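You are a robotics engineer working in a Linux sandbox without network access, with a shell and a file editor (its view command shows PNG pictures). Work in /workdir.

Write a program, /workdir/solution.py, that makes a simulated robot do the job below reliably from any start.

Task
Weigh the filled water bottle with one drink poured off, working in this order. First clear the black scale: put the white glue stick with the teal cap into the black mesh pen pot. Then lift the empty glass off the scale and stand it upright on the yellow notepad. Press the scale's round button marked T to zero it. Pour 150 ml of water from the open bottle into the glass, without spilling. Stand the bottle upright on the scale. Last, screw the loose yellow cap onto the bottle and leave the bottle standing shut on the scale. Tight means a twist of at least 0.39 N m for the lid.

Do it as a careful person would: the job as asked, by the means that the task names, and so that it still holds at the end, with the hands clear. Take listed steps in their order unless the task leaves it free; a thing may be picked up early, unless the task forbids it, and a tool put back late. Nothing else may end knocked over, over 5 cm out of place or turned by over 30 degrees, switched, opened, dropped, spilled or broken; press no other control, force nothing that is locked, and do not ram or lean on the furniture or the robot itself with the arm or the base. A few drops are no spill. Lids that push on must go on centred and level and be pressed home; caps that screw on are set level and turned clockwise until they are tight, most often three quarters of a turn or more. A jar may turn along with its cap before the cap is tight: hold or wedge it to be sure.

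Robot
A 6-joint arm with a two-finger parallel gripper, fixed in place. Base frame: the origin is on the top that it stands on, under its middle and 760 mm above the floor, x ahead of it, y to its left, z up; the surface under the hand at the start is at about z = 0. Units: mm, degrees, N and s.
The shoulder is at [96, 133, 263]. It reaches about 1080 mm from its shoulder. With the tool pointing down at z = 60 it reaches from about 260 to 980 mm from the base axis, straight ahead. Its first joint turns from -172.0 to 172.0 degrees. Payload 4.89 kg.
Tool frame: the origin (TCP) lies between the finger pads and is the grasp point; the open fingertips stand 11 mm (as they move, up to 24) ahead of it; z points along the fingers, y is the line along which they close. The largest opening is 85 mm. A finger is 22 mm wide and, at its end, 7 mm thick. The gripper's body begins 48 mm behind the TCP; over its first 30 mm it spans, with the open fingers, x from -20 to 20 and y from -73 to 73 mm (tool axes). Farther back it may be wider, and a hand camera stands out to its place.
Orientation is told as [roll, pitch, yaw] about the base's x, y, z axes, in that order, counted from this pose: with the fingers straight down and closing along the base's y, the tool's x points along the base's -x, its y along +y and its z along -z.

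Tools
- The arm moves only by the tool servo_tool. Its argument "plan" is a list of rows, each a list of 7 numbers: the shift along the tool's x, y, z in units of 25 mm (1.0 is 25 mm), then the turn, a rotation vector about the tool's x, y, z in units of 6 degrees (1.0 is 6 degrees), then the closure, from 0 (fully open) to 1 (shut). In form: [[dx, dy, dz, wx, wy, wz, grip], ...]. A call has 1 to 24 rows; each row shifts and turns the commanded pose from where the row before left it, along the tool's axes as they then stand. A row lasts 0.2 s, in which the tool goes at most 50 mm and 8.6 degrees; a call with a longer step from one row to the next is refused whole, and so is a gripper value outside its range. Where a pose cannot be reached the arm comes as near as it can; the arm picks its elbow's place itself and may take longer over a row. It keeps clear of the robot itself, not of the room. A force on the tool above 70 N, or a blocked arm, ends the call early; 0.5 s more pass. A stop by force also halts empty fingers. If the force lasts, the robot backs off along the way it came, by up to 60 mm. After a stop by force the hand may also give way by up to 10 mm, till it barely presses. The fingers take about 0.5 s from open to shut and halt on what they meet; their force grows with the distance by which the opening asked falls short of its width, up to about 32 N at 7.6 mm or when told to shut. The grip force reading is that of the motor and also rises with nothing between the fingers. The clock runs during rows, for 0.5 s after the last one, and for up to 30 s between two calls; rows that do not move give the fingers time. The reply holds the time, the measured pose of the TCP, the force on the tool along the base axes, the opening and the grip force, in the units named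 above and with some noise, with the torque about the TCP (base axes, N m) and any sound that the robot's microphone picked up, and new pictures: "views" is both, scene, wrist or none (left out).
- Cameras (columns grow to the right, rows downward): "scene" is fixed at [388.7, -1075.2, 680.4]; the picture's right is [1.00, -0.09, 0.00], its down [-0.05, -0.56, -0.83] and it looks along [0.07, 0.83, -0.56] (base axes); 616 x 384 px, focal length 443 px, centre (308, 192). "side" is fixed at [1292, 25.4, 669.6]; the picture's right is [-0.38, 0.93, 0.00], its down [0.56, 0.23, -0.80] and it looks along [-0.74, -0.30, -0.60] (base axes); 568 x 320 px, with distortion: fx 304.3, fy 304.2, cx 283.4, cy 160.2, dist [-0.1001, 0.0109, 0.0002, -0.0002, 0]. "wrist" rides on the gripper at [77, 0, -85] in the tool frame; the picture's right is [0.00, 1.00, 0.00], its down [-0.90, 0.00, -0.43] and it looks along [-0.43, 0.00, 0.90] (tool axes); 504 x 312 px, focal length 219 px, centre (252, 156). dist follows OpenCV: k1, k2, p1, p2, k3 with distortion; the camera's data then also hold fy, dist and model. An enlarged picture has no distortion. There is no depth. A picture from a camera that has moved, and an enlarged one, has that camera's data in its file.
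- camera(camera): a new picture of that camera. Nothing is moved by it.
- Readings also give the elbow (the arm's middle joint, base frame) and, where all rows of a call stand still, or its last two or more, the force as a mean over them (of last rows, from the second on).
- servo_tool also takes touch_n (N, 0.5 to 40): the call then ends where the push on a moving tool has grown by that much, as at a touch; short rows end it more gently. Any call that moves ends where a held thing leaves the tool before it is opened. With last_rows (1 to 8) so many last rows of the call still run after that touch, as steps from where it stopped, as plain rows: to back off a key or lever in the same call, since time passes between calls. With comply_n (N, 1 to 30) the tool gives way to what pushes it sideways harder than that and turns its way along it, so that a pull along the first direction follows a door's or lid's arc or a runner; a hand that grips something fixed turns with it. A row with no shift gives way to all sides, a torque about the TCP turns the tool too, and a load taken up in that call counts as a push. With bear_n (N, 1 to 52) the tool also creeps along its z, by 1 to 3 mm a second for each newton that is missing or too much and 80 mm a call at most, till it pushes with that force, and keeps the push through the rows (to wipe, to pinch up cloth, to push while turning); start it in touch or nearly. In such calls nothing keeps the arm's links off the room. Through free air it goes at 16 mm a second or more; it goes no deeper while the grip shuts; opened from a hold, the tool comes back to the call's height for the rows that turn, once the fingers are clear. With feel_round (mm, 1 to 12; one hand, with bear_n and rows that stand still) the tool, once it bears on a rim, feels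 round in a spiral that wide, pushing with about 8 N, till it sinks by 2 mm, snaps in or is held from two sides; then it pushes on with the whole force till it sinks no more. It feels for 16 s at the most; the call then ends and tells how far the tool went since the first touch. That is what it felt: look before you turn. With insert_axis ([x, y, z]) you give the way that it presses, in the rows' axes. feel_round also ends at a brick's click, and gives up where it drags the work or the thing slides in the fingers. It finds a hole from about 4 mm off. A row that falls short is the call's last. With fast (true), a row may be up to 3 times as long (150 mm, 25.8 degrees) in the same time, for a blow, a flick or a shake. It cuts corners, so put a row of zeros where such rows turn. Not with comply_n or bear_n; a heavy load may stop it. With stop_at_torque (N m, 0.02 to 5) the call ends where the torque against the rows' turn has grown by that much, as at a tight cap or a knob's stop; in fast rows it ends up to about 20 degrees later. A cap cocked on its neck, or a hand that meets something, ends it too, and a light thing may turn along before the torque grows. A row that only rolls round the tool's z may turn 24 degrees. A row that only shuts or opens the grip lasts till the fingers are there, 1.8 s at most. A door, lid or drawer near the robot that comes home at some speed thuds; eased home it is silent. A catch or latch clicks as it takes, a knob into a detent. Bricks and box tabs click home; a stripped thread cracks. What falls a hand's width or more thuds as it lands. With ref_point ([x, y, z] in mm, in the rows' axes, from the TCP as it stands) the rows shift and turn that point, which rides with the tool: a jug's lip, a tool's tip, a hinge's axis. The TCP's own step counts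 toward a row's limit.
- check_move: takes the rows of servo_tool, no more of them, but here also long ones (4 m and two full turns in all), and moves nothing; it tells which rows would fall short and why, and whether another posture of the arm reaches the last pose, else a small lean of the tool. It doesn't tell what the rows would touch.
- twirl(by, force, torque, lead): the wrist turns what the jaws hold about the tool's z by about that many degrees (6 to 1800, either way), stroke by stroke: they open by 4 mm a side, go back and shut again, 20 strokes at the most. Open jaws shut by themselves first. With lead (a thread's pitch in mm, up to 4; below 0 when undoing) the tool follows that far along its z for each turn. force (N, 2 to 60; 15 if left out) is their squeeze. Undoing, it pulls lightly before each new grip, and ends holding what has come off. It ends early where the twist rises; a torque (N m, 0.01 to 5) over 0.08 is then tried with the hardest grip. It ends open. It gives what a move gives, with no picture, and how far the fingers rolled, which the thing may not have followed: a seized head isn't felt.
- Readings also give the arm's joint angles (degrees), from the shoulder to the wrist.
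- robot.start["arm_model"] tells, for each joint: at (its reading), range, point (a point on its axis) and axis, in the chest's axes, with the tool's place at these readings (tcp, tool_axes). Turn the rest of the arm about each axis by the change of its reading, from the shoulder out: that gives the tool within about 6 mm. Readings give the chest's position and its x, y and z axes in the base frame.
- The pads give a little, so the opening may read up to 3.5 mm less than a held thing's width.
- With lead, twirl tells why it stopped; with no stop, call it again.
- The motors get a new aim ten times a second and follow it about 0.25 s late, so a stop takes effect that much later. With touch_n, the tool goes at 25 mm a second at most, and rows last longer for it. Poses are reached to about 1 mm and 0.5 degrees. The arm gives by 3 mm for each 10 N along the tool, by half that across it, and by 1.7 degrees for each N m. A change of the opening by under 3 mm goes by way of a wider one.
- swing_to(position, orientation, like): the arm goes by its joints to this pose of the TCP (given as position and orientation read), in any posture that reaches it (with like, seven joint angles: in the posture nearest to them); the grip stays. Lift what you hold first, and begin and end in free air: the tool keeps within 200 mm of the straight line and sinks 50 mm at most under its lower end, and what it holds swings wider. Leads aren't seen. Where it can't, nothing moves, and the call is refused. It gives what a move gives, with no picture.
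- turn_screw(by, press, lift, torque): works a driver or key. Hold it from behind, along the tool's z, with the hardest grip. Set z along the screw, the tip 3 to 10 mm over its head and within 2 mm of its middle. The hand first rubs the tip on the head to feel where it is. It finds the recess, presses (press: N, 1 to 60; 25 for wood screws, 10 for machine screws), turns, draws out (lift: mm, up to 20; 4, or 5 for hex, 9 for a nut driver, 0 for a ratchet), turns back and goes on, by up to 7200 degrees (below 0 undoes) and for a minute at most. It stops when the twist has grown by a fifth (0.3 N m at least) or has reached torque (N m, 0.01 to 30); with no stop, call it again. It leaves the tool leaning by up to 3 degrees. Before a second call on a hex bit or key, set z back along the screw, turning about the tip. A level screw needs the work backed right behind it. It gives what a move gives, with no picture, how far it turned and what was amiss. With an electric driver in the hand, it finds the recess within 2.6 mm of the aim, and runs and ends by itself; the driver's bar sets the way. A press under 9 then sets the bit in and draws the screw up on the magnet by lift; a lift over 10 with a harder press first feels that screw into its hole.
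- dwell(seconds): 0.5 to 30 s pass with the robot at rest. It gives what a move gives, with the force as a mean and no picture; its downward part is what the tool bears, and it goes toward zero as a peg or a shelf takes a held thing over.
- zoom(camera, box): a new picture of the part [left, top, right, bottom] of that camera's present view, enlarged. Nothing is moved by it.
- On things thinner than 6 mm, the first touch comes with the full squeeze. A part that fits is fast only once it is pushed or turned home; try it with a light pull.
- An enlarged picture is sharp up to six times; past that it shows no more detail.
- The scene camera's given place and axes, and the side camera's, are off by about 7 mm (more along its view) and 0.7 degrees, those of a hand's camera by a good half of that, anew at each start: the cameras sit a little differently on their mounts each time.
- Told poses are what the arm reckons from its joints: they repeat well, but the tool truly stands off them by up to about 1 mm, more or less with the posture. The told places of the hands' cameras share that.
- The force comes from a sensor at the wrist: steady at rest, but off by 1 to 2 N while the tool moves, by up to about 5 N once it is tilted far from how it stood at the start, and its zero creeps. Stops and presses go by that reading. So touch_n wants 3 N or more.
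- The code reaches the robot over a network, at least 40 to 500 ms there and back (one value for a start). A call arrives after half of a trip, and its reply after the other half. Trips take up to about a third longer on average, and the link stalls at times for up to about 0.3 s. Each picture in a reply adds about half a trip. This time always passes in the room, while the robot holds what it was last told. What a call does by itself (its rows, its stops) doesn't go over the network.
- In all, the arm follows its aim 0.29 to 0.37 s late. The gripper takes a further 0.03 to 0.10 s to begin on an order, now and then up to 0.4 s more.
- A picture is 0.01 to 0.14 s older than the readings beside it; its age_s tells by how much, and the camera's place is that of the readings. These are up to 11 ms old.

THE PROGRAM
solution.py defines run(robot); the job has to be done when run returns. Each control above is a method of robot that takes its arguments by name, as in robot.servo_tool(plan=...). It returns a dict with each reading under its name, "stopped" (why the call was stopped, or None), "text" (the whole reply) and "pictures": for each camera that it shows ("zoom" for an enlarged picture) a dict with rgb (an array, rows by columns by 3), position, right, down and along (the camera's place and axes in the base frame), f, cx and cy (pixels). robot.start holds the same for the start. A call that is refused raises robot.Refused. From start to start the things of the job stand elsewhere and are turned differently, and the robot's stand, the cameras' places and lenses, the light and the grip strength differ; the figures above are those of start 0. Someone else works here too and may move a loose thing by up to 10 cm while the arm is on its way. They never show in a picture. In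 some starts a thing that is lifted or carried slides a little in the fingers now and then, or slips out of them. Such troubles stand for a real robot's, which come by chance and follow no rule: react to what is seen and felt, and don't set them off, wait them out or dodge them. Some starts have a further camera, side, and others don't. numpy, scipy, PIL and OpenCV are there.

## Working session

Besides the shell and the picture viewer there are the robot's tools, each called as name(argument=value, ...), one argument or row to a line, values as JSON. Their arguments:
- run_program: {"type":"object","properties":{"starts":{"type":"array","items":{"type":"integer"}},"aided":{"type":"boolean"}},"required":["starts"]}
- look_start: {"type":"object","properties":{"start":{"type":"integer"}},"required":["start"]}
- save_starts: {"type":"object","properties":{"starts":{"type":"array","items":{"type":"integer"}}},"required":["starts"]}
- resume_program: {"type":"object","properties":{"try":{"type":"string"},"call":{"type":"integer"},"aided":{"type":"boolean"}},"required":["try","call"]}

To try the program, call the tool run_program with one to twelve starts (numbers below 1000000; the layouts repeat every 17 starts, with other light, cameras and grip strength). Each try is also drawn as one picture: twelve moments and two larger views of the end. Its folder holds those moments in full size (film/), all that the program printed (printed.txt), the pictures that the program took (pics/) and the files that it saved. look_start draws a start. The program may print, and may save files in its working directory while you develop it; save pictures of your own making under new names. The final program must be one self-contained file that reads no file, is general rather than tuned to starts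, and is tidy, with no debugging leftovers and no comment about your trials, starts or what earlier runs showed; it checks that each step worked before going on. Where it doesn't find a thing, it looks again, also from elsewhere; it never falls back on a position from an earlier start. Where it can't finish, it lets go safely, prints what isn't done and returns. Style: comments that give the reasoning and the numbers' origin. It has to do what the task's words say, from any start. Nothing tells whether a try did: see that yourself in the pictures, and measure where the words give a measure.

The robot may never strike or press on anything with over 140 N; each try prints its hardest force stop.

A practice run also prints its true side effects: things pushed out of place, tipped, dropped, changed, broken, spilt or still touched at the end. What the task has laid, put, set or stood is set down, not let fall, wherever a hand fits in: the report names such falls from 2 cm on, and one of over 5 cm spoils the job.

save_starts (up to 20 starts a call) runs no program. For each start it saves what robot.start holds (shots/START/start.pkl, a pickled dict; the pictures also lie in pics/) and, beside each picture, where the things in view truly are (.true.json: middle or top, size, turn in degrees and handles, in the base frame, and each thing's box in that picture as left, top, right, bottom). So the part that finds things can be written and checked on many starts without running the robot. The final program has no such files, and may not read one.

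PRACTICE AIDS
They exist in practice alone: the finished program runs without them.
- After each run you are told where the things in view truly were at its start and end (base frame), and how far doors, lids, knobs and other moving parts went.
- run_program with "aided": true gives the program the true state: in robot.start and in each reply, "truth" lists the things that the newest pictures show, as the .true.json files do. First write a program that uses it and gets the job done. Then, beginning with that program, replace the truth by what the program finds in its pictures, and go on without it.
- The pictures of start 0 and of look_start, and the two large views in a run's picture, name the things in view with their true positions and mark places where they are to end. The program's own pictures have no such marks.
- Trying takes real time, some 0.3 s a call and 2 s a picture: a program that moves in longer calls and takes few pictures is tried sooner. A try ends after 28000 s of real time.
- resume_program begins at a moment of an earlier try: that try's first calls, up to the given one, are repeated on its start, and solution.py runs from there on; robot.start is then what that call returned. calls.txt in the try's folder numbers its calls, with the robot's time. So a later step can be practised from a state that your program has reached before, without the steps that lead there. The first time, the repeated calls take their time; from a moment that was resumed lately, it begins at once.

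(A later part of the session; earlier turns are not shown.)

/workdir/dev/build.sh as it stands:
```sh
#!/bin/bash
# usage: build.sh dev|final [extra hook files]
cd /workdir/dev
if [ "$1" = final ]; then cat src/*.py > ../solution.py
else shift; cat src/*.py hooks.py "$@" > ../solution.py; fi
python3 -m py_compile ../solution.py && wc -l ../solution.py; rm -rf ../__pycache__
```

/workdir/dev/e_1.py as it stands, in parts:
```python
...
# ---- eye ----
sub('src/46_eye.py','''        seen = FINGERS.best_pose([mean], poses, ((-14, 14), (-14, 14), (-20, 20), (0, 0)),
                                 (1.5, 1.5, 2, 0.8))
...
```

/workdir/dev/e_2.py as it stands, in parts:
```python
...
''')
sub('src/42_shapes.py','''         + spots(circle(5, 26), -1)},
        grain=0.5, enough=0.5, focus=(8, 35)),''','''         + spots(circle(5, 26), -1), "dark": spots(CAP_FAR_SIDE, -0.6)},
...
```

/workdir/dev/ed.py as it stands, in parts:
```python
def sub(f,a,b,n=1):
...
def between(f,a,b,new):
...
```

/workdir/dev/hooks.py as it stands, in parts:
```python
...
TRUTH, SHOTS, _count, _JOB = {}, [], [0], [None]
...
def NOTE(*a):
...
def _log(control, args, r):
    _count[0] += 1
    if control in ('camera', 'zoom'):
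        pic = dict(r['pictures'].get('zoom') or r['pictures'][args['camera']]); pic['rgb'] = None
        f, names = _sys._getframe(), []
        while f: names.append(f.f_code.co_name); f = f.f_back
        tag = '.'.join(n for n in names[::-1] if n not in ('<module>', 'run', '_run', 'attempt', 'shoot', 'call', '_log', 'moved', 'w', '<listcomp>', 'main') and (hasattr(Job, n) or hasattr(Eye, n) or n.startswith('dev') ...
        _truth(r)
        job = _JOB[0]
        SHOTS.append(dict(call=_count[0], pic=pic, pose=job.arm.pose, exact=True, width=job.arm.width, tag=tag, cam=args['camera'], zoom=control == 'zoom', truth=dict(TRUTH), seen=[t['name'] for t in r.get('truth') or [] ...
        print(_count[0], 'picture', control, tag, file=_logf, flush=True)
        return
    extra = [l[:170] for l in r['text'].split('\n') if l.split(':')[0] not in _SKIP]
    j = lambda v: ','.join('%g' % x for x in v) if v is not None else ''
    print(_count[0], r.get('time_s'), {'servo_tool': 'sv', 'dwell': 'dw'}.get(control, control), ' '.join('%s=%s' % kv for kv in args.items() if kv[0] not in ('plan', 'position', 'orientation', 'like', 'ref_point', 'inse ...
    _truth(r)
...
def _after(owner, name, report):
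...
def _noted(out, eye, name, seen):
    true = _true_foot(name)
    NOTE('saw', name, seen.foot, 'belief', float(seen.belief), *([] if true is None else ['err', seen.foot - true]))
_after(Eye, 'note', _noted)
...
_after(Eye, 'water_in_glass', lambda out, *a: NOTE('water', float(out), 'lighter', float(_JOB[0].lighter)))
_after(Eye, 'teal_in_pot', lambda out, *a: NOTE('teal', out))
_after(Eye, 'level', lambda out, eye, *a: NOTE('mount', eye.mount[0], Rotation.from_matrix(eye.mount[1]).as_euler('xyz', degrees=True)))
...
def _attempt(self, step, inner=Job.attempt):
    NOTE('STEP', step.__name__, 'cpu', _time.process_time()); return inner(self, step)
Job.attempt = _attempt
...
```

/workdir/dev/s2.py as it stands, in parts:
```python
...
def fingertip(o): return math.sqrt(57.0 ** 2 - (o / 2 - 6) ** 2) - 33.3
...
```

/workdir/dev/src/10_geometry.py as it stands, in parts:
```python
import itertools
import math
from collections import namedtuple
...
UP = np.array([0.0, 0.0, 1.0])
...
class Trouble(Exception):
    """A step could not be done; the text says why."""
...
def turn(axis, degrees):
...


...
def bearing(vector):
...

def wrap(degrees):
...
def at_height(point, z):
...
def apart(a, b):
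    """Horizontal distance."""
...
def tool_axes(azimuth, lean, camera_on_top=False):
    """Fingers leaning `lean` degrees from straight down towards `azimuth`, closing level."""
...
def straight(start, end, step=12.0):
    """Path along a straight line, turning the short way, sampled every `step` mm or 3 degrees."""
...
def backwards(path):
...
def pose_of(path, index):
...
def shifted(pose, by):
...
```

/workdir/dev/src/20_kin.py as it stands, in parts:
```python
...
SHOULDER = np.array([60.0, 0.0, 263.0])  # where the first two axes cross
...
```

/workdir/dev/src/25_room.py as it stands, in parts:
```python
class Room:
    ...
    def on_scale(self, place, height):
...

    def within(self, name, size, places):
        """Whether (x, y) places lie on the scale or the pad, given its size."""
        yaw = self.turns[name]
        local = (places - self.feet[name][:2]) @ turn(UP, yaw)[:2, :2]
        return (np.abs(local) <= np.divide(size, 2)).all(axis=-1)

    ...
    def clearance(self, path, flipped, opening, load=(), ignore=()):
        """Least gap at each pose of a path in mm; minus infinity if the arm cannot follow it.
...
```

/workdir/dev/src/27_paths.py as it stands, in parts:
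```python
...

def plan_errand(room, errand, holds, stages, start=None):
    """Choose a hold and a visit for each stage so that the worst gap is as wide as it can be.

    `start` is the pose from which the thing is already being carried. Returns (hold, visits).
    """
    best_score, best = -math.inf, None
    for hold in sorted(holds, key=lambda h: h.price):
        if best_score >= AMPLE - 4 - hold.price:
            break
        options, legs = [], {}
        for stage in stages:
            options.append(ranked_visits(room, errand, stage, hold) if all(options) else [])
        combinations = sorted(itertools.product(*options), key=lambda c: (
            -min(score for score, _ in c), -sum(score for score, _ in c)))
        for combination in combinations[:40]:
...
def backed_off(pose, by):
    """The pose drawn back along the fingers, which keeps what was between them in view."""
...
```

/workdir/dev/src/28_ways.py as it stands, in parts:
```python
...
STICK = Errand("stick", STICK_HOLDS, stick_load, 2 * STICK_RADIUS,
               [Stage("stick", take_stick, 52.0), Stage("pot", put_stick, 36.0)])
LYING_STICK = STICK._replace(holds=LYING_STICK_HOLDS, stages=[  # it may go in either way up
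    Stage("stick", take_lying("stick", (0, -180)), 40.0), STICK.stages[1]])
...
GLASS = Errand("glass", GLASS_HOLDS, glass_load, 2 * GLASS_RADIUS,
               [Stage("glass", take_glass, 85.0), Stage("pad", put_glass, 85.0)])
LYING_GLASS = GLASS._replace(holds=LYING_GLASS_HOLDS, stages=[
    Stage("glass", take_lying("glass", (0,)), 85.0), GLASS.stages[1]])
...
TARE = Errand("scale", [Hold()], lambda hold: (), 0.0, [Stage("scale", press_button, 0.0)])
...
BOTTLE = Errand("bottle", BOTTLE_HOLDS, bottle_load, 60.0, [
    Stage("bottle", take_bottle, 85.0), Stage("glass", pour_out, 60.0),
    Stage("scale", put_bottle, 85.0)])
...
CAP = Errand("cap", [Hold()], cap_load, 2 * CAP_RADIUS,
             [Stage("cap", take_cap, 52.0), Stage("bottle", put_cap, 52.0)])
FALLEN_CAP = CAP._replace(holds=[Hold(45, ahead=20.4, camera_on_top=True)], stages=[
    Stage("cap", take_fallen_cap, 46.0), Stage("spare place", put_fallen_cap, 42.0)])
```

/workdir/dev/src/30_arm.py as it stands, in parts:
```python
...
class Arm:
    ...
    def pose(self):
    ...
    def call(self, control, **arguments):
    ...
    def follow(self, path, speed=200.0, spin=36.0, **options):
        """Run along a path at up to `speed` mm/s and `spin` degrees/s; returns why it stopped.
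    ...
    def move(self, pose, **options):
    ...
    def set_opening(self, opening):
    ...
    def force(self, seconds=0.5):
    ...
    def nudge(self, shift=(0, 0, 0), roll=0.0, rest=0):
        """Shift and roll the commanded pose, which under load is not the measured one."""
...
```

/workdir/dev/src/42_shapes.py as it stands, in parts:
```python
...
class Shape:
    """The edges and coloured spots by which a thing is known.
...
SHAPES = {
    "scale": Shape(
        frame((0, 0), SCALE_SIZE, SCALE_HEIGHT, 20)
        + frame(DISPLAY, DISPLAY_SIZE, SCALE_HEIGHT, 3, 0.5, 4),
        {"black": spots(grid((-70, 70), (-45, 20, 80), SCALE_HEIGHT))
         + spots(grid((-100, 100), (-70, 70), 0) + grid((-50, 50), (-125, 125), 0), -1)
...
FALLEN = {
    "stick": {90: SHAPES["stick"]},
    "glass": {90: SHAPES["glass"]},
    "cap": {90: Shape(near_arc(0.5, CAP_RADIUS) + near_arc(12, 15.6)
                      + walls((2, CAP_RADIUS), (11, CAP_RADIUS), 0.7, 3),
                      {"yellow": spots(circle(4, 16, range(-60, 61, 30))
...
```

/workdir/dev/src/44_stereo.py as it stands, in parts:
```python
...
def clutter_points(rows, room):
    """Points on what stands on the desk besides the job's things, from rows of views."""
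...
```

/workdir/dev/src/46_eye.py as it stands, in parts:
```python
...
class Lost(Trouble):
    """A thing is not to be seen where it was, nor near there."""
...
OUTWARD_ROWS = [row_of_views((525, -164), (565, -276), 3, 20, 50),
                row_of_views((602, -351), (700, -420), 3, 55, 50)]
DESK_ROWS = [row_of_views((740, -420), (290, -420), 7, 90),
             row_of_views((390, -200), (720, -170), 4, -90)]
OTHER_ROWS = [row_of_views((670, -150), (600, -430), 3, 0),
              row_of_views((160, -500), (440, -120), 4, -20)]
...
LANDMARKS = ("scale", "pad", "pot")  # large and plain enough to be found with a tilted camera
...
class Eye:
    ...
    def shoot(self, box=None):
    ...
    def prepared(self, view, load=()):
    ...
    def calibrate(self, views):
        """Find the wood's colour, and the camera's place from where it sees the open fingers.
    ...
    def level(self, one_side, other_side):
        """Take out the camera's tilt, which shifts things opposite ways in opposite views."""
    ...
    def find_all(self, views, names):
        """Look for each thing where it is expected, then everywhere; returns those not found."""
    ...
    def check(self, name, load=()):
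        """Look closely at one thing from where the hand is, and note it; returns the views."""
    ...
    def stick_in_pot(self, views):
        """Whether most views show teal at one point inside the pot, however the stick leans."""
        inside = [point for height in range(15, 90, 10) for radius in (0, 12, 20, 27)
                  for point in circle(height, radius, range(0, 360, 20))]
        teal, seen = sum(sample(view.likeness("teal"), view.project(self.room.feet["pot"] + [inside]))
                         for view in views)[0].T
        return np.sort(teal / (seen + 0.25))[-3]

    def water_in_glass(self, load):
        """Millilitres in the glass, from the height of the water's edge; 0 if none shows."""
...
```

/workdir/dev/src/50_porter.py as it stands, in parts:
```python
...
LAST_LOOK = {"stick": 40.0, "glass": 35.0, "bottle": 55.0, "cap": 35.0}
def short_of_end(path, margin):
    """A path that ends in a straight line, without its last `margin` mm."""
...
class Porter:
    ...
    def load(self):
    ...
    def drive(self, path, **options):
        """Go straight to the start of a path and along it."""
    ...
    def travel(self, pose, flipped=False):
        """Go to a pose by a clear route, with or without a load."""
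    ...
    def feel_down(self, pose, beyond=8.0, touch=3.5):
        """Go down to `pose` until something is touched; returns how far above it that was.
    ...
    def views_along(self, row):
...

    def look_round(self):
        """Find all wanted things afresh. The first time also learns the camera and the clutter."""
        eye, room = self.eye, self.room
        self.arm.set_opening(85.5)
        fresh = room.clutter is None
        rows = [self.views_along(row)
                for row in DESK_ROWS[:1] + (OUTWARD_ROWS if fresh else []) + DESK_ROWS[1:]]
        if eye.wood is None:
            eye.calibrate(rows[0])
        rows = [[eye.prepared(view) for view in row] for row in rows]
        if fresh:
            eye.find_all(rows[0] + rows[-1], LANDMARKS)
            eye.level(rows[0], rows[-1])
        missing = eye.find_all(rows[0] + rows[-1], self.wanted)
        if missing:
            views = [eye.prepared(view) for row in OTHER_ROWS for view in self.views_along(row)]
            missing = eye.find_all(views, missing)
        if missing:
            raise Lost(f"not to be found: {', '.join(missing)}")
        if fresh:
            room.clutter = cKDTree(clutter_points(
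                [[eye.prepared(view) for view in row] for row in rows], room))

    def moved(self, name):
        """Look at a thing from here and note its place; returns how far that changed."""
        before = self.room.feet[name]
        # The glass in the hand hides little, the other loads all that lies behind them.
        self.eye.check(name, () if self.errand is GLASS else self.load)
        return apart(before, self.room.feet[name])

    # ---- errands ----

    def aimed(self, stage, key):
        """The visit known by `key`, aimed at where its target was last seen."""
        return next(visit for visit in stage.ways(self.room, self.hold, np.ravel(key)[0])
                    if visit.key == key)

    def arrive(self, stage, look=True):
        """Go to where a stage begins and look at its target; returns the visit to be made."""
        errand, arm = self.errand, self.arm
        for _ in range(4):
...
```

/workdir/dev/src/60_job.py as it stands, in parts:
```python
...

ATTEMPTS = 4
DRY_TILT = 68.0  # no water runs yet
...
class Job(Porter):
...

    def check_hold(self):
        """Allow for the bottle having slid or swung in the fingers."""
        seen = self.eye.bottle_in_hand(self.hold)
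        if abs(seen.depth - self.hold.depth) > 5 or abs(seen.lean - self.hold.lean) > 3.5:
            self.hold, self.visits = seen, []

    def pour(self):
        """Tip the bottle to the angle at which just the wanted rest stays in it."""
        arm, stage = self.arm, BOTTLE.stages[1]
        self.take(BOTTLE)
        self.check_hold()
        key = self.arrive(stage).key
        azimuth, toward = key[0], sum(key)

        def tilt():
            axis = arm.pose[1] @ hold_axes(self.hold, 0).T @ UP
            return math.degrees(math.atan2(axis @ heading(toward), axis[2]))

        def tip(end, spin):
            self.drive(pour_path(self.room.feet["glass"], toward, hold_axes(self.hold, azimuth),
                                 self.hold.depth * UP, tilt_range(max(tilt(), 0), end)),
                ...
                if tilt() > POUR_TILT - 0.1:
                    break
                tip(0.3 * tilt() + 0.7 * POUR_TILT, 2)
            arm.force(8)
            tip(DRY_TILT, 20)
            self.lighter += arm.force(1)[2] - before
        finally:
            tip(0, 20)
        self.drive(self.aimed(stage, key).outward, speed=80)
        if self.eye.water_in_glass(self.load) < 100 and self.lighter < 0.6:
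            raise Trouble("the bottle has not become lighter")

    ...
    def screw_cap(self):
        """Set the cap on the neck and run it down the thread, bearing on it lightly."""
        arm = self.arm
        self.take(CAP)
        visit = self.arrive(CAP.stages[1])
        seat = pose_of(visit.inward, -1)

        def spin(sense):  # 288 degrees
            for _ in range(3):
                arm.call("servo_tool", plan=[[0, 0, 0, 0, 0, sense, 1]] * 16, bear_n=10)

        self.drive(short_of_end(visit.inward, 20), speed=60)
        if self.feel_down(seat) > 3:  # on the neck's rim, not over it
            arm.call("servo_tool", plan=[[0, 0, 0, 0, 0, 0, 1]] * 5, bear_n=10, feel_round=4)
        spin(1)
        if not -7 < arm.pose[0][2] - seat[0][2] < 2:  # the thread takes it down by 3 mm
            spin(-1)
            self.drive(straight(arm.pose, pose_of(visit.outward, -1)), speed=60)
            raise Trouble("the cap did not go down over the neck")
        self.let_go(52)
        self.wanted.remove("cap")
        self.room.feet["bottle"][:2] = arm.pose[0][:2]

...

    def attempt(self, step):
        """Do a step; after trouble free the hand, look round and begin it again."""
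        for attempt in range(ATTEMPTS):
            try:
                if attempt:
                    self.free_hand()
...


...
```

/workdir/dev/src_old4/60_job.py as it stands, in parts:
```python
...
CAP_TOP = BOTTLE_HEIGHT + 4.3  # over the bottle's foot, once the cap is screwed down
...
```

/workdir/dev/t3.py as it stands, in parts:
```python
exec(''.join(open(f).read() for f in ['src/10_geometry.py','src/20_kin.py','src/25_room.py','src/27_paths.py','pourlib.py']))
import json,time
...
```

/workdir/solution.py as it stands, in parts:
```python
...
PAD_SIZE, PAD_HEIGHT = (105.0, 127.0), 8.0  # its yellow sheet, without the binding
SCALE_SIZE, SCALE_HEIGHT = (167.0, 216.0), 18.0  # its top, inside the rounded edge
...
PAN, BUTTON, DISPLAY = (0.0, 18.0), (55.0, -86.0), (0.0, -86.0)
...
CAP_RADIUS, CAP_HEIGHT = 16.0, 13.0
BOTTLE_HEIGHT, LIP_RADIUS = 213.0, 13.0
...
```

```bash
cd /workdir/dev; cat > e_3.py <<'E'
from ed import *
sub('src/42_shapes.py','''    "glass": {90: SHAPES["glass"]},''','''    "glass": {90: Shape(SHAPES["glass"].edges, grain=1.2, enough=0.42)},''')
sub('src/46_eye.py','''        return np.sort(teal / (seen + 0.25))[-3]
''','''        return np.sort(teal / (seen + 0.25))[-3] > 0.4
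''')
open('src/28_ways.py','a').write('''def errand_for(room, name):
    """The errand that suits the way in which a thing rests now."""
    fallen = room.tilts[name] != 0
    if name == "cap":  # close to the bottle there is no room for the hand straight above it
        return FALLEN_CAP if fallen or apart(room.feet["cap"], room.feet["bottle"]) < 110 else CAP
    return {"stick": LYING_STICK if fallen else STICK, "glass": LYING_GLASS if fallen else GLASS,
            "scale": TARE, "bottle": BOTTLE}[name]


''')
between('src/50_porter.py','    def look_round',None,'''    def look_round(self):
        """Find all wanted things afresh. The first time also learns the camera and the clutter."""
        eye, room = self.eye, self.room
        self.arm.set_opening(85.5)
        fresh = room.clutter is None
        rows = [self.views_along(row)
                for row in DESK_ROWS[:1] + (OUTWARD_ROWS if fresh else []) + DESK_ROWS[1:]]
        if eye.wood is None:
            eye.calibrate(rows[0])
        rows = [[eye.prepared(view) for view in row] for row in rows]
        if fresh:
            eye.find_all(rows[0] + rows[-1], LANDMARKS)
            eye.level(rows[0], rows[-1])
        missing = eye.find_all(rows[0] + rows[-1], self.wanted)
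        for view in rows[0] + rows[-1]:
            view.maps.clear()  # they take much memory
        if missing:
            views = [eye.prepared(view) for row in OTHER_ROWS for view in self.views_along(row)]
            missing = eye.find_all(views, missing)
        if missing:
            raise Lost(f"not to be found: {', '.join(missing)}")
        if fresh:
            room.spare = room.feet["cap"]
            room.clutter = cKDTree(clutter_points(
                [[eye.prepared(view) for view in row] for row in rows], room))

    def moved(self, name):
        """Look at a thing from here and note its place; returns how far that changed."""
        room = self.room
        foot, tilt = room.feet[name], room.tilts[name]
        # The glass in the hand hides little, the other loads all that lies behind them.
        self.eye.check(name, self.load if self.arm.holding and self.errand.name != "glass" else ())
        return apart(foot, room.feet[name]) if room.tilts[name] == tilt else math.inf

    # ---- errands ----

    def aimed(self, index, key):
        """The visit known by `key` of the errand's stage, aimed at where its target was seen."""
        ways = self.errand.stages[index].ways(self.room, self.hold, np.ravel(key)[0])
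        return next(visit for visit in ways if visit.key == key)

    def arrive(self, index, look=True):
        """Go to where a stage begins and look at its target; returns the visit to be made."""
        arm, room = self.arm, self.room
        for _ in range(4):
            if not self.visits and arm.holding:
                _, self.visits = plan_errand(room, self.errand, [self.hold], index, arm.pose)
            elif not self.visits:
                self.errand = errand_for(room, self.errand.name)
                self.hold, self.visits = plan_errand(room, self.errand, self.errand.holds)
            stage = self.errand.stages[index]
            if not arm.holding:
                arm.set_opening(stage.opening)
            self.travel(pose_of(self.visits[0].inward, 0), self.hold.flipped)
            if not look or self.moved(stage.target) < 12:
                return self.aimed(index, self.visits.pop(0).key)
            self.visits = []  # it has been moved, so another side may now be the clear one
        raise Lost(f"the {stage.target} does not stay where it is seen")

    def begin(self, name):
        self.errand, self.visits = errand_for(self.room, name), []
        return self.arrive(0)

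    def take(self, name):
        arm, visit = self.arm, self.begin(name)
        self.drive(short_of_end(visit.inward, LAST_LOOK[name]), speed=100)
        if self.moved(name) > 8:
            raise Lost(f"the {name} was moved while the hand came near")
        visit = self.aimed(0, visit.key)
        grasp = pose_of(visit.inward, -1)
        arm.move(pose_of(short_of_end(visit.inward, LAST_LOOK[name] - 3), -1), speed=25)
        if arm.move(grasp, speed=25, touch_n=5):
            if math.dist(arm.pose[0], grasp[0]) > 14:
                raise Trouble(f"the fingers met something on their way to the {name}")
            arm.move(backed_off(arm.pose, 4), speed=25)  # it lies on something, a little higher
            visit = visit._replace(outward=shifted(visit.outward, arm.pose[0] - grasp[0]))
        if abs(arm.set_opening(0) - self.errand.width) > 4:
            raise Trouble(f"the fingers did not close on the {name}")
        arm.holding, self.origin = True, visit
        self.room.upset.discard(name)
        self.drive(visit.outward, speed=50, spin=25)

    def let_go(self, opening):
        self.arm.holding = False
        self.arm.set_opening(opening)

    def set_down(self, visit, slack=22.0):
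        """Lower the load until it rests, let go and leave. It may hang `slack` mm lower by now."""
        name, stage = self.errand.name, self.errand.stages[-1]
        above = short_of_end(visit.inward, slack + 8)
        self.drive(above, speed=80, spin=25)
        height = self.feel_down(pose_of(visit.inward, -1))
        if not -8 < height < slack:
            self.drive(straight(self.arm.pose, pose_of(above, -1)))
            raise Trouble(f"the {name} did not come to rest on the {stage.target}")
        self.let_go(stage.opening)
        self.drive(shifted(visit.outward, max(height, 0) * UP), speed=60)

    def free_hand(self):
        """After trouble: put any load back where it came from, open the fingers and back off."""
        arm, room = self.arm, self.room
        if self.errand is None:
            return
        name = self.errand.name
        if arm.holding:
            with contextlib.suppress(Dropped):
                back = backwards(self.origin.outward)
                self.travel(pose_of(back, 0), arm.flipped)
                self.drive(short_of_end(back, 25), speed=50, spin=25)
                self.feel_down(pose_of(back, -1), beyond=25)
        if name in FALLEN and name in self.wanted:  # it is now somewhere under the hand
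            room.upset.add(name)
            room.feet[name], room.turns[name] = at_height(arm.pose[0], 0), None
        self.let_go(self.errand.stages[0].opening)
        path = straight(arm.pose, backed_off(arm.pose, 90))
        gaps = room.clearance(path, arm.flipped, arm.width, (), (name,))
        if gaps.min() > min(0, gaps[0] - 2):
            arm.follow(path, speed=60)
        self.errand = None


''')
sub('src/10_geometry.py','import itertools\n','import contextlib\nimport itertools\n')
sub('src/27_paths.py','''def plan_errand(room, errand, holds, stages, start=None):
    """Choose a hold and a visit for each stage so that the worst gap is as wide as it can be.

    `start` is the pose from which the thing is already being carried. Returns (hold, visits).
    """
    best_score, best = -math.inf, None
''','''def plan_errand(room, errand, holds, first=0, start=None):
    """Choose a hold and a visit for each stage so that the worst gap is as wide as it can be.

    With the thing in the hand, it begins at stage `first` and pose `start`. Returns (hold, visits).
    """
    stages, best_score, best = errand.stages[first:], -math.inf, None
''')
between('src/60_job.py','ATTEMPTS =','    def check_hold','''ATTEMPTS = 6
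DRY_TILT = 68.0  # no water runs yet
PRESSING = 16.5  # the opening at which both fingertips stand well within the cap's top
# The scale's top holds the bottle with 7 N mm for each newton on it, and the arm stops at 70 N.
PRESS, TWIST = 64.0, 0.41  # the twist is the task's 0.39 N m and a margin for the sensor's noise


class Job(Porter):
    """The steps. Each can be begun again after trouble, and checks its own result."""

    def __init__(self, robot):
        super().__init__(robot)
        self.lighter = 0.0  # newtons that the bottle has lost by pouring

    def stow_stick(self):
        if "stick" in self.wanted:
            self.take("stick")
            self.set_down(self.arrive(1))
            if not self.eye.stick_in_pot([self.eye.prepared(self.eye.shoot())]):
                raise Lost("the stick is not to be seen in the pot")
            self.wanted.remove("stick")
        del self.room.feet["stick"]

    def move_glass(self):
        room = self.room
        self.take("glass")
        self.set_down(self.arrive(1))
        room.feet["glass"], room.tilts["glass"] = at_height(room.feet["pad"], PAD_HEIGHT), 0
        if self.moved("glass") > 15:
            raise Trouble("the glass does not stand in the middle of the pad")

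    def zero_scale(self):
        visit = self.begin("scale")
        self.drive(short_of_end(visit.inward, 8), speed=100)
        # The button's travel is 2 mm and it clicks at about 3 N; the rest is the arm's give.
        self.arm.move(shifted(pose_of(visit.inward, -1), -7 * UP), speed=8, touch_n=6)
        clicked = "click" in self.arm.reading["text"]
        self.drive(straight(self.arm.pose, pose_of(visit.outward, -1)), speed=80)
        if not clicked:
            raise Trouble("the scale's button did not click")

''')
sub('src/60_job.py','''        arm, stage = self.arm, BOTTLE.stages[1]
        self.take(BOTTLE)
        self.check_hold()
        key = self.arrive(stage).key
''','''        arm = self.arm
        self.take("bottle")
        self.check_hold()
        key = self.arrive(1).key
''')
between('src/60_job.py','        self.drive(self.aimed(stage, key).outward','    def attempt','''        self.drive(self.aimed(1, key).outward, speed=80)
        # 150 ml weigh 1.5 N. Either sign will do: the water's edge is faint, the sensor creeps.
        if self.eye.water_in_glass(self.load) < 100 and self.lighter < 0.6:
            raise Trouble("the water is neither seen in the glass nor gone from the bottle")

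    def stand_bottle(self):
        feet = self.room.feet
        if not self.arm.holding:
            if apart(feet["bottle"], self.room.on_scale(PAN, 0)) < 30:
                return
            self.take("bottle")
            self.visits = []
        key = self.arrive(2, look=False).key  # the bottle hides the scale from the camera
        self.check_hold()
        self.set_down(self.aimed(2, key))
        feet["bottle"] = self.room.on_scale(PAN, SCALE_HEIGHT)
        if self.moved("bottle") > 30:
            raise Trouble("the bottle does not stand in the middle of the scale")

    def take_cap(self):
        """Take it upright. A fallen one is first put on the spare place, turn by quarter turn."""
        room = self.room
        for _ in range(5):
            self.take("cap")
            if self.errand is CAP:
                return
            visit = self.arrive(1, look=False)
            self.set_down(visit)
            room.upset.add("cap")
            room.feet["cap"], room.turns["cap"] = room.spare, visit.key + 180
            room.tilts["cap"] = max(room.tilts["cap"] - 90, 0)
        raise Trouble("the cap does not come upright")

    def screw_cap(self):
        """Set the cap on the neck and run it down the thread, bearing on it lightly."""
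        arm = self.arm
        self.take_cap()
        visit = self.arrive(1)
        seat = pose_of(visit.inward, -1)

        def spin(sense):  # 288 degrees
            for _ in range(3):
                arm.call("servo_tool", plan=[[0, 0, 0, 0, 0, sense, 1]] * 16, bear_n=10)

        self.drive(short_of_end(visit.inward, 20), speed=60)
        if self.feel_down(seat) > 3:  # on the neck's rim, not over it
            arm.call("servo_tool", plan=[[0, 0, 0, 0, 0, 0, 1]] * 5, bear_n=10, feel_round=4)
        spin(1)
        if not -7 < arm.pose[0][2] - seat[0][2] < 2:  # the thread takes it down by 3 mm
            spin(-1)
            self.drive(straight(arm.pose, pose_of(visit.outward, -1)), speed=60)
            raise Trouble("the cap did not go down over the neck")
        self.let_go(52)
        feet = self.room.feet
        feet["bottle"] = at_height(arm.pose[0], feet["bottle"][2])
        feet["cap"] = feet["bottle"] + (CAP_TOP - CAP_HEIGHT) * UP
        self.drive(straight(arm.pose, shifted(arm.pose, 50 * UP)), speed=60)

    def bear_down(self, zero, touched):
        """Press with PRESS and with no push to the side, which would rock the bottle.

        Returns False if the fingertips begin to slide off: in place, they give by only 1 mm.
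        """
        arm = self.arm
        felt = arm.force() - zero
        for _ in range(12):
            if touched[2] - arm.pose[0][2] > 3.0:
                return False
            if abs(felt[2] - PRESS) < 1.5 and math.hypot(felt[0], felt[1]) < 1.8:
                break
            # Arm, fingers and bottle together give by about 0.5 mm for each newton.
            arm.nudge(np.clip(0.42 * (felt - PRESS * UP), (-2, -2, -7), (2, 2, 7)), rest=3)
            felt = arm.reading["mean force"] - zero
        return True

    def press_and_turn(self, top):
        """One go at the cap's twist: (whether it was reached, the fingers' slide along their y)."""
        arm = self.arm
        arm.move(shifted(top, 12 * UP), speed=40)
        zero, twist_zero = arm.force(), arm.reading["moment"][2]
        height = self.feel_down(top)
        touched, twists = arm.pose[0], []
        while (abs(height) < 4 and len(twists) < 12 and sum(np.array(twists) >= TWIST) < 2
               and self.bear_down(zero, touched)):
            arm.nudge(roll=6)
            twists.append(arm.reading["moment"][2] - twist_zero)
        slide = (arm.pose[0] - touched) @ top[1][:, 1]
        # The first lift mostly takes back the arm's give, and ends as the load falls away.
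        for _ in range(2):
            arm.move(shifted(arm.pose, 35 * UP), speed=40)
        return sum(np.array(twists) >= TWIST) >= 2, slide

    def tighten_cap(self):
        """With one hand, only the scale's friction can hold the bottle against the twist.

        So the fingertips press on the cap's top and turn it, until the twist is there. Under load
        the arm gives towards its column; the fingers are stiff that way if they close across it.
        """
        arm, room = self.arm, self.room
        axes, aim, tight = tool_axes(bearing(room.feet["cap"] - SHOULDER), 0), 0.0, False

        def top():
            return (room.feet["cap"] + (CAP_HEIGHT + fingertip(PRESSING)) * UP + aim * axes[:, 1],
                    axes)

        for _ in range(7):
            self.travel(shifted(top(), 30 * UP))
            arm.set_opening(PRESSING)
            self.moved("cap")
            if not room.cap_on_bottle():
                raise Lost("the cap is not on the bottle")
            room.feet["bottle"] = at_height(room.feet["cap"], room.feet["bottle"][2])
            if tight:
                return self.drive(straight(arm.pose, shifted(arm.pose, 100 * UP)), speed=100)
            tight, slide = self.press_and_turn(top())
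            aim = np.clip(aim - 0.6 * slide, -2.5, 2.5)  # off centre, they slide farther off
        raise Trouble("the cap did not reach its twist")

    def close_bottle(self):
        if not self.room.cap_on_bottle():
            self.screw_cap()
        self.errand = None
        self.tighten_cap()

''')
sub('src/25_room.py','''    def within(self''','''    def cap_on_bottle(self):
        return self.feet["cap"][2] > BOTTLE_HEIGHT - CAP_HEIGHT

    def within(self''')
sub('src/50_porter.py','''        missing = eye.find_all(rows[0] + rows[-1], self.wanted)
''','''        elif "stick" in self.wanted and eye.stick_in_pot(rows[0] + rows[-1]):
            self.wanted.remove("stick")
        missing = eye.find_all(rows[0] + rows[-1], self.wanted)
''')
# hooks
sub('hooks.py',"_after(Eye, 'teal_in_pot'","_after(Eye, 'stick_in_pot'")
sub('hooks.py',"'belief', float(seen.belief), *(","'belief', float(seen.belief), *(['tilt', seen.tilt, 'turn', seen.turn] if seen.tilt else []), *(")
sub('hooks.py',"NOTE('STEP', step.__name__, 'cpu', _time.process_time())","NOTE('STEP', step.__name__, 'cpu', _time.process_time(), 'MB', __import__('resource').getrusage(0).ru_maxrss // 1024)")
sub('hooks.py',"turns=dict(job.room.turns)))","turns=dict(job.room.turns), tilts=dict(job.room.tilts)))")
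sub('summ.py',"belief ([\\d.]+)(?: err","belief ([\\d.]+)(?: tilt \\d+ turn \\S+)?(?: err")
E
python3 e_3.py; ./build.sh dev; head -3 ../runs/019_start25/calls.txt; grep -n "" ../runs/017_start25/log.txt | sed -n '205,220p' | cut -c1-150; python3 - <<'E'
import pickle
S=pickle.load(open('/workdir/runs/017_start25/shots.pkl','rb'))
s=[s for s in S if s['call']<160][-1]; print(s['call'],s['mount'],s['wood'],s['feet'],s['turns'])
E
```

```text
1944 ../solution.py
1 0.9 s servo_tool
2 4.8 s servo_tool
3 5.1 s camera
205:# saw bottle [650.2, -347.8, 18.0] belief 2.04 err [0.2, 0.2, 0.0]
206:149 316.2 sv  8 p 650.5,-348,270.9 o -0.3,0.1,109.7 F -0.5,0,0.3 M 0.01,-0.07,-0.01 w 31.2 38.8
207:150 318.5 sv touch_n=3.5 7 p 650.5,-348.1,258.3 o 0.2,-0.1,110.2 F -0.5,0.5,0.1 M -0.06,-0.08,-0.01 w 31.2 38.5
208:151 320.2 sv touch_n=3.5 14 p 650.6,-348.2,257.8 o 0.2,-0.1,110.2 F -0.6,0.3,0.4 M -0.04,-0.07,-0.01 w 31.2 38.7 | stopped in row 5: the force on 
209:# touch 7.6
210:152 337.7 sv bear_n=10 feel_round=4 5 p 650.9,-349.2,257.4 o -0.3,0,109.2 F -0.48,0.46,7.74 M 0.04,0.03,-0.02 w 31.2 38.7 | the tool went since th
211:153 341.8 sv bear_n=10 16 p 650.7,-349.2,250.4 o -0.1,-0.1,14 F 0.3,1,10.5 M 0.1,0.09,0 w 31.2 38.7
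212:154 345.9 sv bear_n=10 16 p 650.6,-349.6,249.5 o 0,0.1,-81.8 F 0,0.6,10 M 0.11,0.08,0.01 w 31.2 39.0
213:155 350.0 sv bear_n=10 16 p 651,-349.5,248.4 o -0.1,0.1,-177.7 F 0.7,0.6,9.7 M 0.08,-0.18,0.07 w 31.2 38.9
214:156 351.6 sv  1 p 650.9,-349.5,248.4 o -0.2,0.2,-177.8 F -0.14,0.06,-0.15 M 0.01,-0.06,-0.01 w 52.0 0.0
215:157 353.7 sv  6 p 650,-348.9,266.1 o -0.1,0.2,-177.8 F -0.3,0.2,-0.4 M -0.03,-0.04,-0.01 w 52.0 0.1
216:158 355.0 sv  1 p 650.1,-348.8,266 o -0.1,-0.3,-177.8 F -0.34,0.05,-0.46 M 0,-0.05,0 w 21.1 0.0
217:159 359.1 sv  16 p 651.4,-350.1,271.5 o 0.1,0,-82.1 F -0.3,0.1,-0.1 M -0.01,-0.06,-0.02 w 21.1 0.0
218:160 360.4 dw seconds=0.5  p 651.4,-350.1,271.6 o 0.1,0,-82.2 F -0.25,0.19,-0.05 M -0.01,-0.06,-0.02 w 21.1 0.1
219:161 362.2 sv touch_n=3.5 5 p 651,-348.8,267.2 o 0.1,0,-81.7 F -0.2,-0.1,0.5 M 0,-0.04,-0.01 w 21.1 0.0
220:162 364.9 sv touch_n=3.5 14 p 651.1,-349.6,259.1 o 0.1,0,-81.7 F -0.2,-0.1,0.7 M 0,-0.04,0.01 w 21.1 0.0 | stopped in row 9: the force on the tool
148 (array([ 77.76258759,   6.50921614, -88.63780938]), array([[ 9.70220350e-04, -9.01812854e-01, -4.32125717e-01],
       [ 9.99991982e-01, -8.03925402e-04,  3.92293901e-03],
       [-3.88515367e-03, -4.32126058e-01,  9.01804843e-01]])) [4.745052   0.5183954  0.03256883] {'scale': array([ 650.2576, -364.5888,    0.    ]), 'pad': array([ 987.3136 , -338.43936,    0.     ]), 'pot': array([ 820.8496, -382.902 ,    0.    ]), 'bottle': array([ 651.44672918, -347.85883198,   18.        ]), 'glass': array([ 986.9308 , -338.28456,    8.     ]), 'cap': array([ 279.8772, -340.0636,    0.    ])} {'scale': -0.10799999999999593, 'pad': 79.508, 'pot': 0.0, 'bottle': 0.0, 'glass': 0.0, 'stick': 0.0, 'cap': 0.0}
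```

```bash
cd /workdir/dev; cat > mkresume.py <<'E'
"""usage: mkresume.py RUN CALL  -> prints a hook that rebuilds the job's state at that call"""
import pickle,sys,numpy as np
run,call=sys.argv[1],int(sys.argv[2])
S=pickle.load(open(f'/workdir/runs/{run}/shots.pkl','rb'))
s=[s for s in S if s['call']<=call and s['wood'] is not None][-1]
L=lambda a: np.round(np.asarray(a,float),5).tolist()
C=np.unique(np.round(np.load(f'/workdir/runs/{run}/clutter.npy')/20),axis=0)*20
print(f'''
def dev_job(robot):
    robot.start = {{**robot.start, 'pictures': {{'wrist': dict(right=[1,0,0], down=[0,1,0], along=[0,0,1], position=np.zeros(3))}}}}
    job = Job(robot); room = job.room
    job.eye.mount = np.array({L(s['mount'][0])}), np.array({L(s['mount'][1])}); job.eye.wood = np.float32({L(s['wood'])})
    room.feet = {{k: np.array(v) for k, v in { {k:L(v) for k,v in s['feet'].items()} }.items()}}
    room.turns = { {k:(None if k not in ('scale','pad') else float(v)) for k,v in s['turns'].items()} }
    room.tilts = {{k: 0 for k in SHAPES}}; room.spare = room.feet['cap']
    job.wanted = list(room.feet); room.clutter = cKDTree({C.astype(int).tolist()})
    return job
''')
E
python3 mkresume.py 017_start25 156 > r_.py; wc -c r_.py
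cat > x2.py <<'E'
def _run(robot):
    job = dev_job(robot); arm, room = job.arm, job.room
    feet = room.feet
    feet["bottle"] = at_height(arm.pose[0], 18); feet["cap"] = feet["bottle"] + (CAP_TOP - CAP_HEIGHT) * UP
    job.drive(straight(arm.pose, shifted(arm.pose, 50 * UP)), speed=60)
    job.close_bottle()
    for turn_, aim in ((0, 1.5), (0, -1.5), (90, 0), (0, 0)):
        NOTE('VARIANT', turn_, aim)
        axes = tool_axes(bearing(room.feet["cap"] - SHOULDER) + turn_, 0)
        top = lambda: (room.feet["cap"] + (CAP_HEIGHT + fingertip(PRESSING)) * UP + aim * axes[:, 1], axes)
        job.travel(shifted(top(), 30 * UP)); job.moved('cap'); room.feet["bottle"] = at_height(room.feet["cap"], 18)
        NOTE('RESULT', *job.press_and_turn(top()))
    job.drive(straight(arm.pose, shifted(arm.pose, 100 * UP)))
E
./build.sh dev r_.py x2.py
```

```text
13094 r_.py
1968 ../solution.py
```

resume_program(
  try="017_start25",
  call=156,
  aided=true,
)

```text
start 25: the program ran to its end; ended at 570 s after 125 calls; force stops 0; side effects: none; picture: runs/020_start25/film.png
truly, at the start (base frame, mm): glue stick middle [671.0, -422.0, 67.0], turned -78.0 degrees; empty pen pot middle [821.0, -384.0, 49.0], turned -142.0 degrees; tumbler middle [629.0, -328.0, 64.0], turned 118.0 degrees; small notepad middle [976.0, -337.0, 4.0], turned 79.0 degrees; kitchen scale tare button middle [705.0, -451.0, 19.0], slid to -0.0 (shut 0.0, open 2.0); water bottle middle [508.0, -466.0, 107.0], turned 18.0 degrees; kitchen scale pan top [650.0, -347.0, 18.0], turned 0.0 degrees
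truly, at the end (base frame, mm): glue stick middle [820.0, -383.0, 53.0], turned -68.0 degrees; empty pen pot middle [821.0, -384.0, 49.0], turned -142.0 degrees; tumbler middle [986.0, -339.0, 54.0], turned 125.0 degrees; small notepad middle [976.0, -337.0, 4.0], turned 79.0 degrees; kitchen scale tare button middle [705.0, -451.0, 19.0], slid to -0.0 (shut 0.0, open 2.0); water bottle middle [650.0, -351.0, 125.0], turned -58.0 degrees; kitchen scale pan top [650.0, -347.0, 18.0], turned 0.0 degrees; lid middle [650.0, -351.0, 228.0], turned 174.0 degrees; kitchen scale middle [650.0, -365.0, 9.0], turned 0.0 degrees; well done stamp middle [460.0, -190.0, 35.0], turned 14.0 degrees
truly, parts that move: kitchen scale tare button slides from 0 (shut) to 2 (open) mm: -0 at the start, -0 to -0 on the way, -0 at the end
```

```bash
cd /workdir/dev; grep -E "^#|sv  2 p|touch_n=3.5 1" ../runs/020_start25/log.txt | cut -c1-130
```

```text
# saw cap [651.3, -349.1, 222.3] belief 1.78 err [-0.7, 0.9, 0.3]
9 369.8 sv touch_n=3.5 14 p 650.8,-350,259.4 o 0.2,-0.1,-30.6 F -0.4,0,0.6 M 0.02,-0.04,0.01 w 16.1 0.1 | stopped in row 10: the f
# touch 0.44
18 385.6 sv  2 p 650.6,-349.5,258 o -0.1,-1.3,-36.1 F -0.9,0.8,64.6 M 0.11,0.2,0.21 w 18.0 6.9
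20 388.1 sv  2 p 650.7,-349.6,258 o 0,-1.2,-41.9 F -1,1.4,64 M 0.15,0.21,0.31 w 18.4 6.7
22 390.6 sv  2 p 650.6,-349.7,257.9 o 0.4,-1.2,-47.6 F -1.6,0.9,64.6 M 0.23,0.19,0.44 w 18.4 7.0
24 393.2 sv  2 p 650.4,-349.1,257.9 o 0.4,-1.3,-53.7 F -1.3,0.6,64.6 M 0.28,0.11,0.47 w 18.4 7.3
# saw cap [652.2, -349.4, 222.3] belief 1.79 err [0.2, 0.6, 0.3]
# VARIANT 0 1.5
# saw cap [651.7, -349.1, 222.3] belief 1.84 err [-0.3, 0.9, 0.3]
38 416.5 sv touch_n=3.5 14 p 652.4,-347.9,259.3 o -0.1,-0.1,-30.5 F -0.7,0,1 M 0,-0.11,0.01 w 16.1 0.1 | stopped in row 10: the fo
# touch 0.34
47 432.2 sv  2 p 651.7,-347.3,258.2 o -0.4,-1.3,-35.9 F -0.4,-0.9,64 M -0.05,0.28,0.38 w 18.0 6.6
49 435.4 sv  2 p 651.7,-347.3,258.3 o -0.6,-1.2,-41.9 F -1,-0.7,64.9 M 0,0.24,0.26 w 17.6 7.2
51 438.0 sv  2 p 651.7,-347,258.3 o -0.5,-1.2,-47.8 F -2.2,-0.7,64.7 M 0.06,0.26,0.41 w 17.6 6.8
53 440.5 sv  2 p 651.7,-346.8,258.3 o -0.3,-1,-53.6 F -2.5,-0.5,64.9 M 0.03,0.31,0.39 w 17.2 6.9
56 444.9 sv  2 p 650.4,-347,258.3 o 0.2,-1.4,-59.8 F -1.8,-0.2,63.9 M 0.22,0.19,0.38 w 17.2 5.8
58 447.5 sv  2 p 650.7,-346.5,258.3 o 0.5,-1.2,-66 F -3.3,-0.2,64.2 M 0.3,0.22,0.39 w 17.2 7.6
61 451.9 sv  2 p 649.9,-346.8,258.2 o 0.8,-1,-71.7 F -1.3,1.6,63.8 M 0.24,0.1,0.41 w 17.6 8.6
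# RESULT True -0.32
# VARIANT 0 -1.5
# saw cap [648.7, -348.0, 222.3] belief 1.83 err [-1.3, 0.0, 0.3]
70 468.8 sv touch_n=3.5 14 p 648.2,-349.5,259.4 o 0,-0.1,-30.8 F 0.2,0,0.6 M 0,0.04,-0.01 w 16.3 0.0 | stopped in row 9: the force
# touch 0.44
78 482.7 sv  2 p 647.3,-349.3,258.3 o -0.2,-1.3,-35.6 F -0.4,-0.4,63.1 M 0.15,0.26,0.41 w 17.2 6.5
80 485.2 sv  2 p 647.4,-349.2,258.3 o -0.3,-1.4,-41.6 F -1.1,-0.1,63.2 M 0.16,0.25,0.4 w 17.2 7.3
# RESULT True -0.15
# VARIANT 90 0
# saw cap [648.7, -350.1, 222.3] belief 1.78 err [-0.3, -0.1, 0.3]
89 503.9 sv touch_n=3.5 13 p 649.3,-350,259.1 o 0.2,0.1,59.5 F -0.5,-0.1,0.5 M 0.03,-0.08,0 w 16.3 0.1 | stopped in row 9: the for
# touch 0.14
98 519.6 sv  2 p 648.2,-349.4,257.9 o -1.6,0,54.5 F -0.7,0,63.1 M 0.07,0.13,0.48 w 18.4 10.6
100 522.1 sv  2 p 648.2,-349.2,257.8 o -1.7,-0.1,48.5 F -1.2,-0.2,63.5 M 0.06,0.03,0.46 w 18.8 11.4
# RESULT True 1.35
# VARIANT 0 0
# saw cap [648.7, -349.2, 222.3] belief 1.76 err [-1.3, 0.8, 0.3]
109 539.9 sv touch_n=3.5 13 p 648.6,-349,259.3 o 0.2,-0.3,-30.6 F 0.4,-0.2,0.7 M 0,0.03,-0.01 w 16.8 0.0 | stopped in row 9: the f
# touch 0.34
117 554.9 sv  2 p 649.8,-347.4,256.3 o -0.2,-1.3,-36.2 F -0.7,0.8,61.2 M 0.15,0.24,0.32 w 19.9 12.9
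# RESULT False 2.0
# END {'stick': ([820.0, -383.0, 53.0], 0), 'pot': ([821.0, -384.0, 49.0], 0), 'glass': ([986.0, -339.0, 54.0], 0), 'pad': ([976.0
```

```bash
cd /workdir/dev; cat > x2.py <<'E'
def _run(robot):
    job = dev_job(robot); arm, room = job.arm, job.room
    feet = room.feet
    feet["bottle"] = at_height(arm.pose[0], 18); feet["cap"] = feet["bottle"] + (CAP_TOP - CAP_HEIGHT) * UP
    job.drive(straight(arm.pose, shifted(arm.pose, 50 * UP)), speed=60)
    def bear(zero, mzero, touched, mode):
        felt = arm.force() - zero
        for i in range(12):
            M = (arm.reading['moment'] - mzero) * [1, 1, 0]
            lean = np.degrees(np.cross(arm.pose[1][:, 2], -UP)) if mode == 'tilt' else 3.0 * M
            if touched[2] - arm.pose[0][2] > 3.0: return False
            if abs(felt[2] - PRESS) < 1.5 and math.hypot(felt[0], felt[1]) < 1.8 and np.linalg.norm(lean) < (0.5 if mode == 'tilt' else 0.4): break
            shift = np.clip(0.42 * (felt - PRESS * UP), (-2, -2, -7), (2, 2, 7))
            row = [*(arm.pose[1].T @ shift / 50), *(arm.pose[1].T @ lean / 12), arm.grip]
            arm.call("servo_tool", plan=[row] * 2 + [[0] * 6 + [arm.grip]] * 3)
            felt = arm.reading["mean force"] - zero
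        return True
    for turn_, opening, mode, aim in [(t, o, m, 0) for m in ('moment', 'tilt') for o in (16.5, 14.5) for t in (0, 90)] + [(0, 16.5, 'moment', a) for a in (1.5, -1.5, 0)] + [(90, 16.5, 'moment', a) for a in (1.5, -1.5, 0)]:
        axes = tool_axes(bearing(room.feet["cap"] - SHOULDER) + turn_, 0)
        top = lambda: (room.feet["cap"] + (CAP_HEIGHT + fingertip(opening)) * UP + aim * axes[:, 1], axes)
        job.travel(shifted(top(), 30 * UP)); arm.set_opening(opening); job.moved('cap'); room.feet["bottle"] = at_height(room.feet["cap"], 18)
        y0 = TRUTH['lid']['yaw'], TRUTH['water bottle']['yaw']
        arm.move(shifted(top(), 12 * UP), speed=40)
        zero, mzero = arm.force(), np.array(arm.reading["moment"])
        job.feel_down(top()); touched, out, c0 = arm.pose[0], [], _count[0]
        for i in range(4):
            if not bear(zero, mzero, touched, mode): out.append('ABORT'); break
            arm.nudge(roll=6); out.append('%.2f' % (arm.reading['moment'][2] - mzero[2]))
        d = (arm.pose[0] - touched) @ axes; w = arm.width; o = arm.reading['orientation']; M = arm.reading['moment'] - mzero
        for _ in range(2): arm.move(shifted(arm.pose, 35 * UP), speed=40)
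        arm.robot.camera(camera='scene')
        print(turn_, opening, mode, aim, '|', *out, '| d', np.round(d, 1), 'w', w, 'o', o[:2], 'M', np.round(M[:2], 2), 'calls', _count[0] - c0, 'lid', wrap(TRUTH['lid']['yaw'] - y0[0]), 'bottle', wrap(TRUTH['water bottle']['yaw'] - y0[1]))
    job.drive(straight(arm.pose, shifted(arm.pose, 100 * UP)))
E
./build.sh dev r_.py x2.py
```

```text
1988 ../solution.py
```

resume_program(
  try="017_start25",
  call=156,
  aided=true,
)

```text
start 25: the program ran to its end; ended at 959 s after 363 calls; force stops 0; side effects: none; picture: runs/021_start25/film.png
truly, at the start (base frame, mm): glue stick middle [671.0, -422.0, 67.0], turned -78.0 degrees; empty pen pot middle [821.0, -384.0, 49.0], turned -142.0 degrees; tumbler middle [629.0, -328.0, 64.0], turned 118.0 degrees; small notepad middle [976.0, -337.0, 4.0], turned 79.0 degrees; kitchen scale tare button middle [705.0, -451.0, 19.0], slid to -0.0 (shut 0.0, open 2.0); water bottle middle [508.0, -466.0, 107.0], turned 18.0 degrees; kitchen scale pan top [650.0, -347.0, 18.0], turned 0.0 degrees
truly, at the end (base frame, mm): glue stick middle [820.0, -383.0, 53.0], turned -68.0 degrees; empty pen pot middle [821.0, -384.0, 49.0], turned -142.0 degrees; tumbler middle [986.0, -339.0, 54.0], turned 125.0 degrees; small notepad middle [976.0, -337.0, 4.0], turned 79.0 degrees; kitchen scale tare button middle [704.0, -452.0, 19.0], slid to -0.0 (shut 0.0, open 2.0); water bottle middle [664.0, -358.0, 125.0], turned 111.0 degrees; kitchen scale pan top [650.0, -347.0, 18.0], turned -1.0 degrees; lid middle [664.0, -358.0, 228.0], turned -18.0 degrees; kitchen scale middle [650.0, -365.0, 9.0], turned -1.0 degrees
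truly, parts that move: kitchen scale tare button slides from 0 (shut) to 2 (open) mm: -0 at the start, -0 to -0 on the way, -0 at the end
0 16.5 moment 0 | 0.17 0.29 0.45 0.38 | d [0.2 1.3 1.3] w 18.0 o [-1.0, -0.6] M [-0.03  0.15] calls 18 lid -23.0 bottle -9.0
90 16.5 moment 0 | 0.40 0.40 0.46 0.47 | d [-0.1  1.   1.3] w 18.8 o [-2.2, -0.4] M [-0.12  0.02] calls 19 lid -23.0 bottle -22.0
0 14.5 moment 0 | ABORT | d [-0.8  4.7  3.1] w 18.4 o [-0.2, 0.4] M [-0.01 -0.04] calls 10 lid 0.0 bottle 0.0
90 14.5 moment 0 | 0.39 0.42 0.41 0.42 | d [0.6 0.2 1.2] w 16.1 o [-1.2, -0.2] M [-0.1  -0.07] calls 18 lid -23.0 bottle -23.0
0 16.5 tilt 0 | 0.38 ABORT | d [-1.2  3.3  3.2] w 20.4 o [0.2, 0.0] M [0.08 0.04] calls 12 lid -1.0 bottle -1.0
90 16.5 tilt 0 | 0.39 0.44 0.44 0.41 | d [-1.1 -1.9  1.1] w 18.0 o [-0.6, 0.0] M [-0.02 -0.03] calls 21 lid -24.0 bottle -24.0
0 14.5 tilt 0 | 0.48 0.44 0.47 0.53 | d [-1.5  0.3  0.8] w 15.6 o [0.1, -0.1] M [-0.02  0.03] calls 18 lid -23.0 bottle -23.0
90 14.5 tilt 0 | 0.43 0.45 0.44 0.44 | d [-0.3 -0.4  1.3] w 15.6 o [-0.2, -0.1] M [-0.01 -0.04] calls 17 lid -23.0 bottle -23.0
0 16.5 moment 1.5 | 0.44 0.49 0.54 0.43 | d [-1.2 -0.6  1.2] w 18.0 o [0.8, 0.4] M [-0.09 -0.13] calls 18 lid -24.0 bottle -24.0
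0 16.5 moment -1.5 | 0.51 0.43 0.43 0.48 | d [-0.3 -0.7  1.5] w 18.8 o [1.9, 0.2] M [-0.02 -0.14] calls 19 lid -23.0 bottle -23.0
0 16.5 moment 0 | 0.43 0.42 0.43 0.45 | d [-0.7  0.2  1.4] w 18.8 o [1.9, 0.3] M [ 0.02 -0.11] calls 20 lid -23.0 bottle -23.0
90 16.5 moment 1.5 | 0.41 0.50 0.47 0.43 | d [-0.1 -0.1  1.5] w 18.8 o [-2.0, -0.6] M [-0.12  0.  ] calls 18 lid -23.0 bottle -23.0
90 16.5 moment -1.5 | 0.45 0.43 0.46 0.43 | d [ 0.6 -1.   1.1] w 18.4 o [1.3, 0.0] M [0.18 0.13] calls 19 lid -23.0 bottle -23.0
90 16.5 moment 0 | 0.43 0.45 0.44 0.48 | d [-0.5 -0.2  1.4] w 18.8 o [-1.8, -0.3] M [-0.06  0.02] calls 19 lid -24.0 bottle -23.0
```

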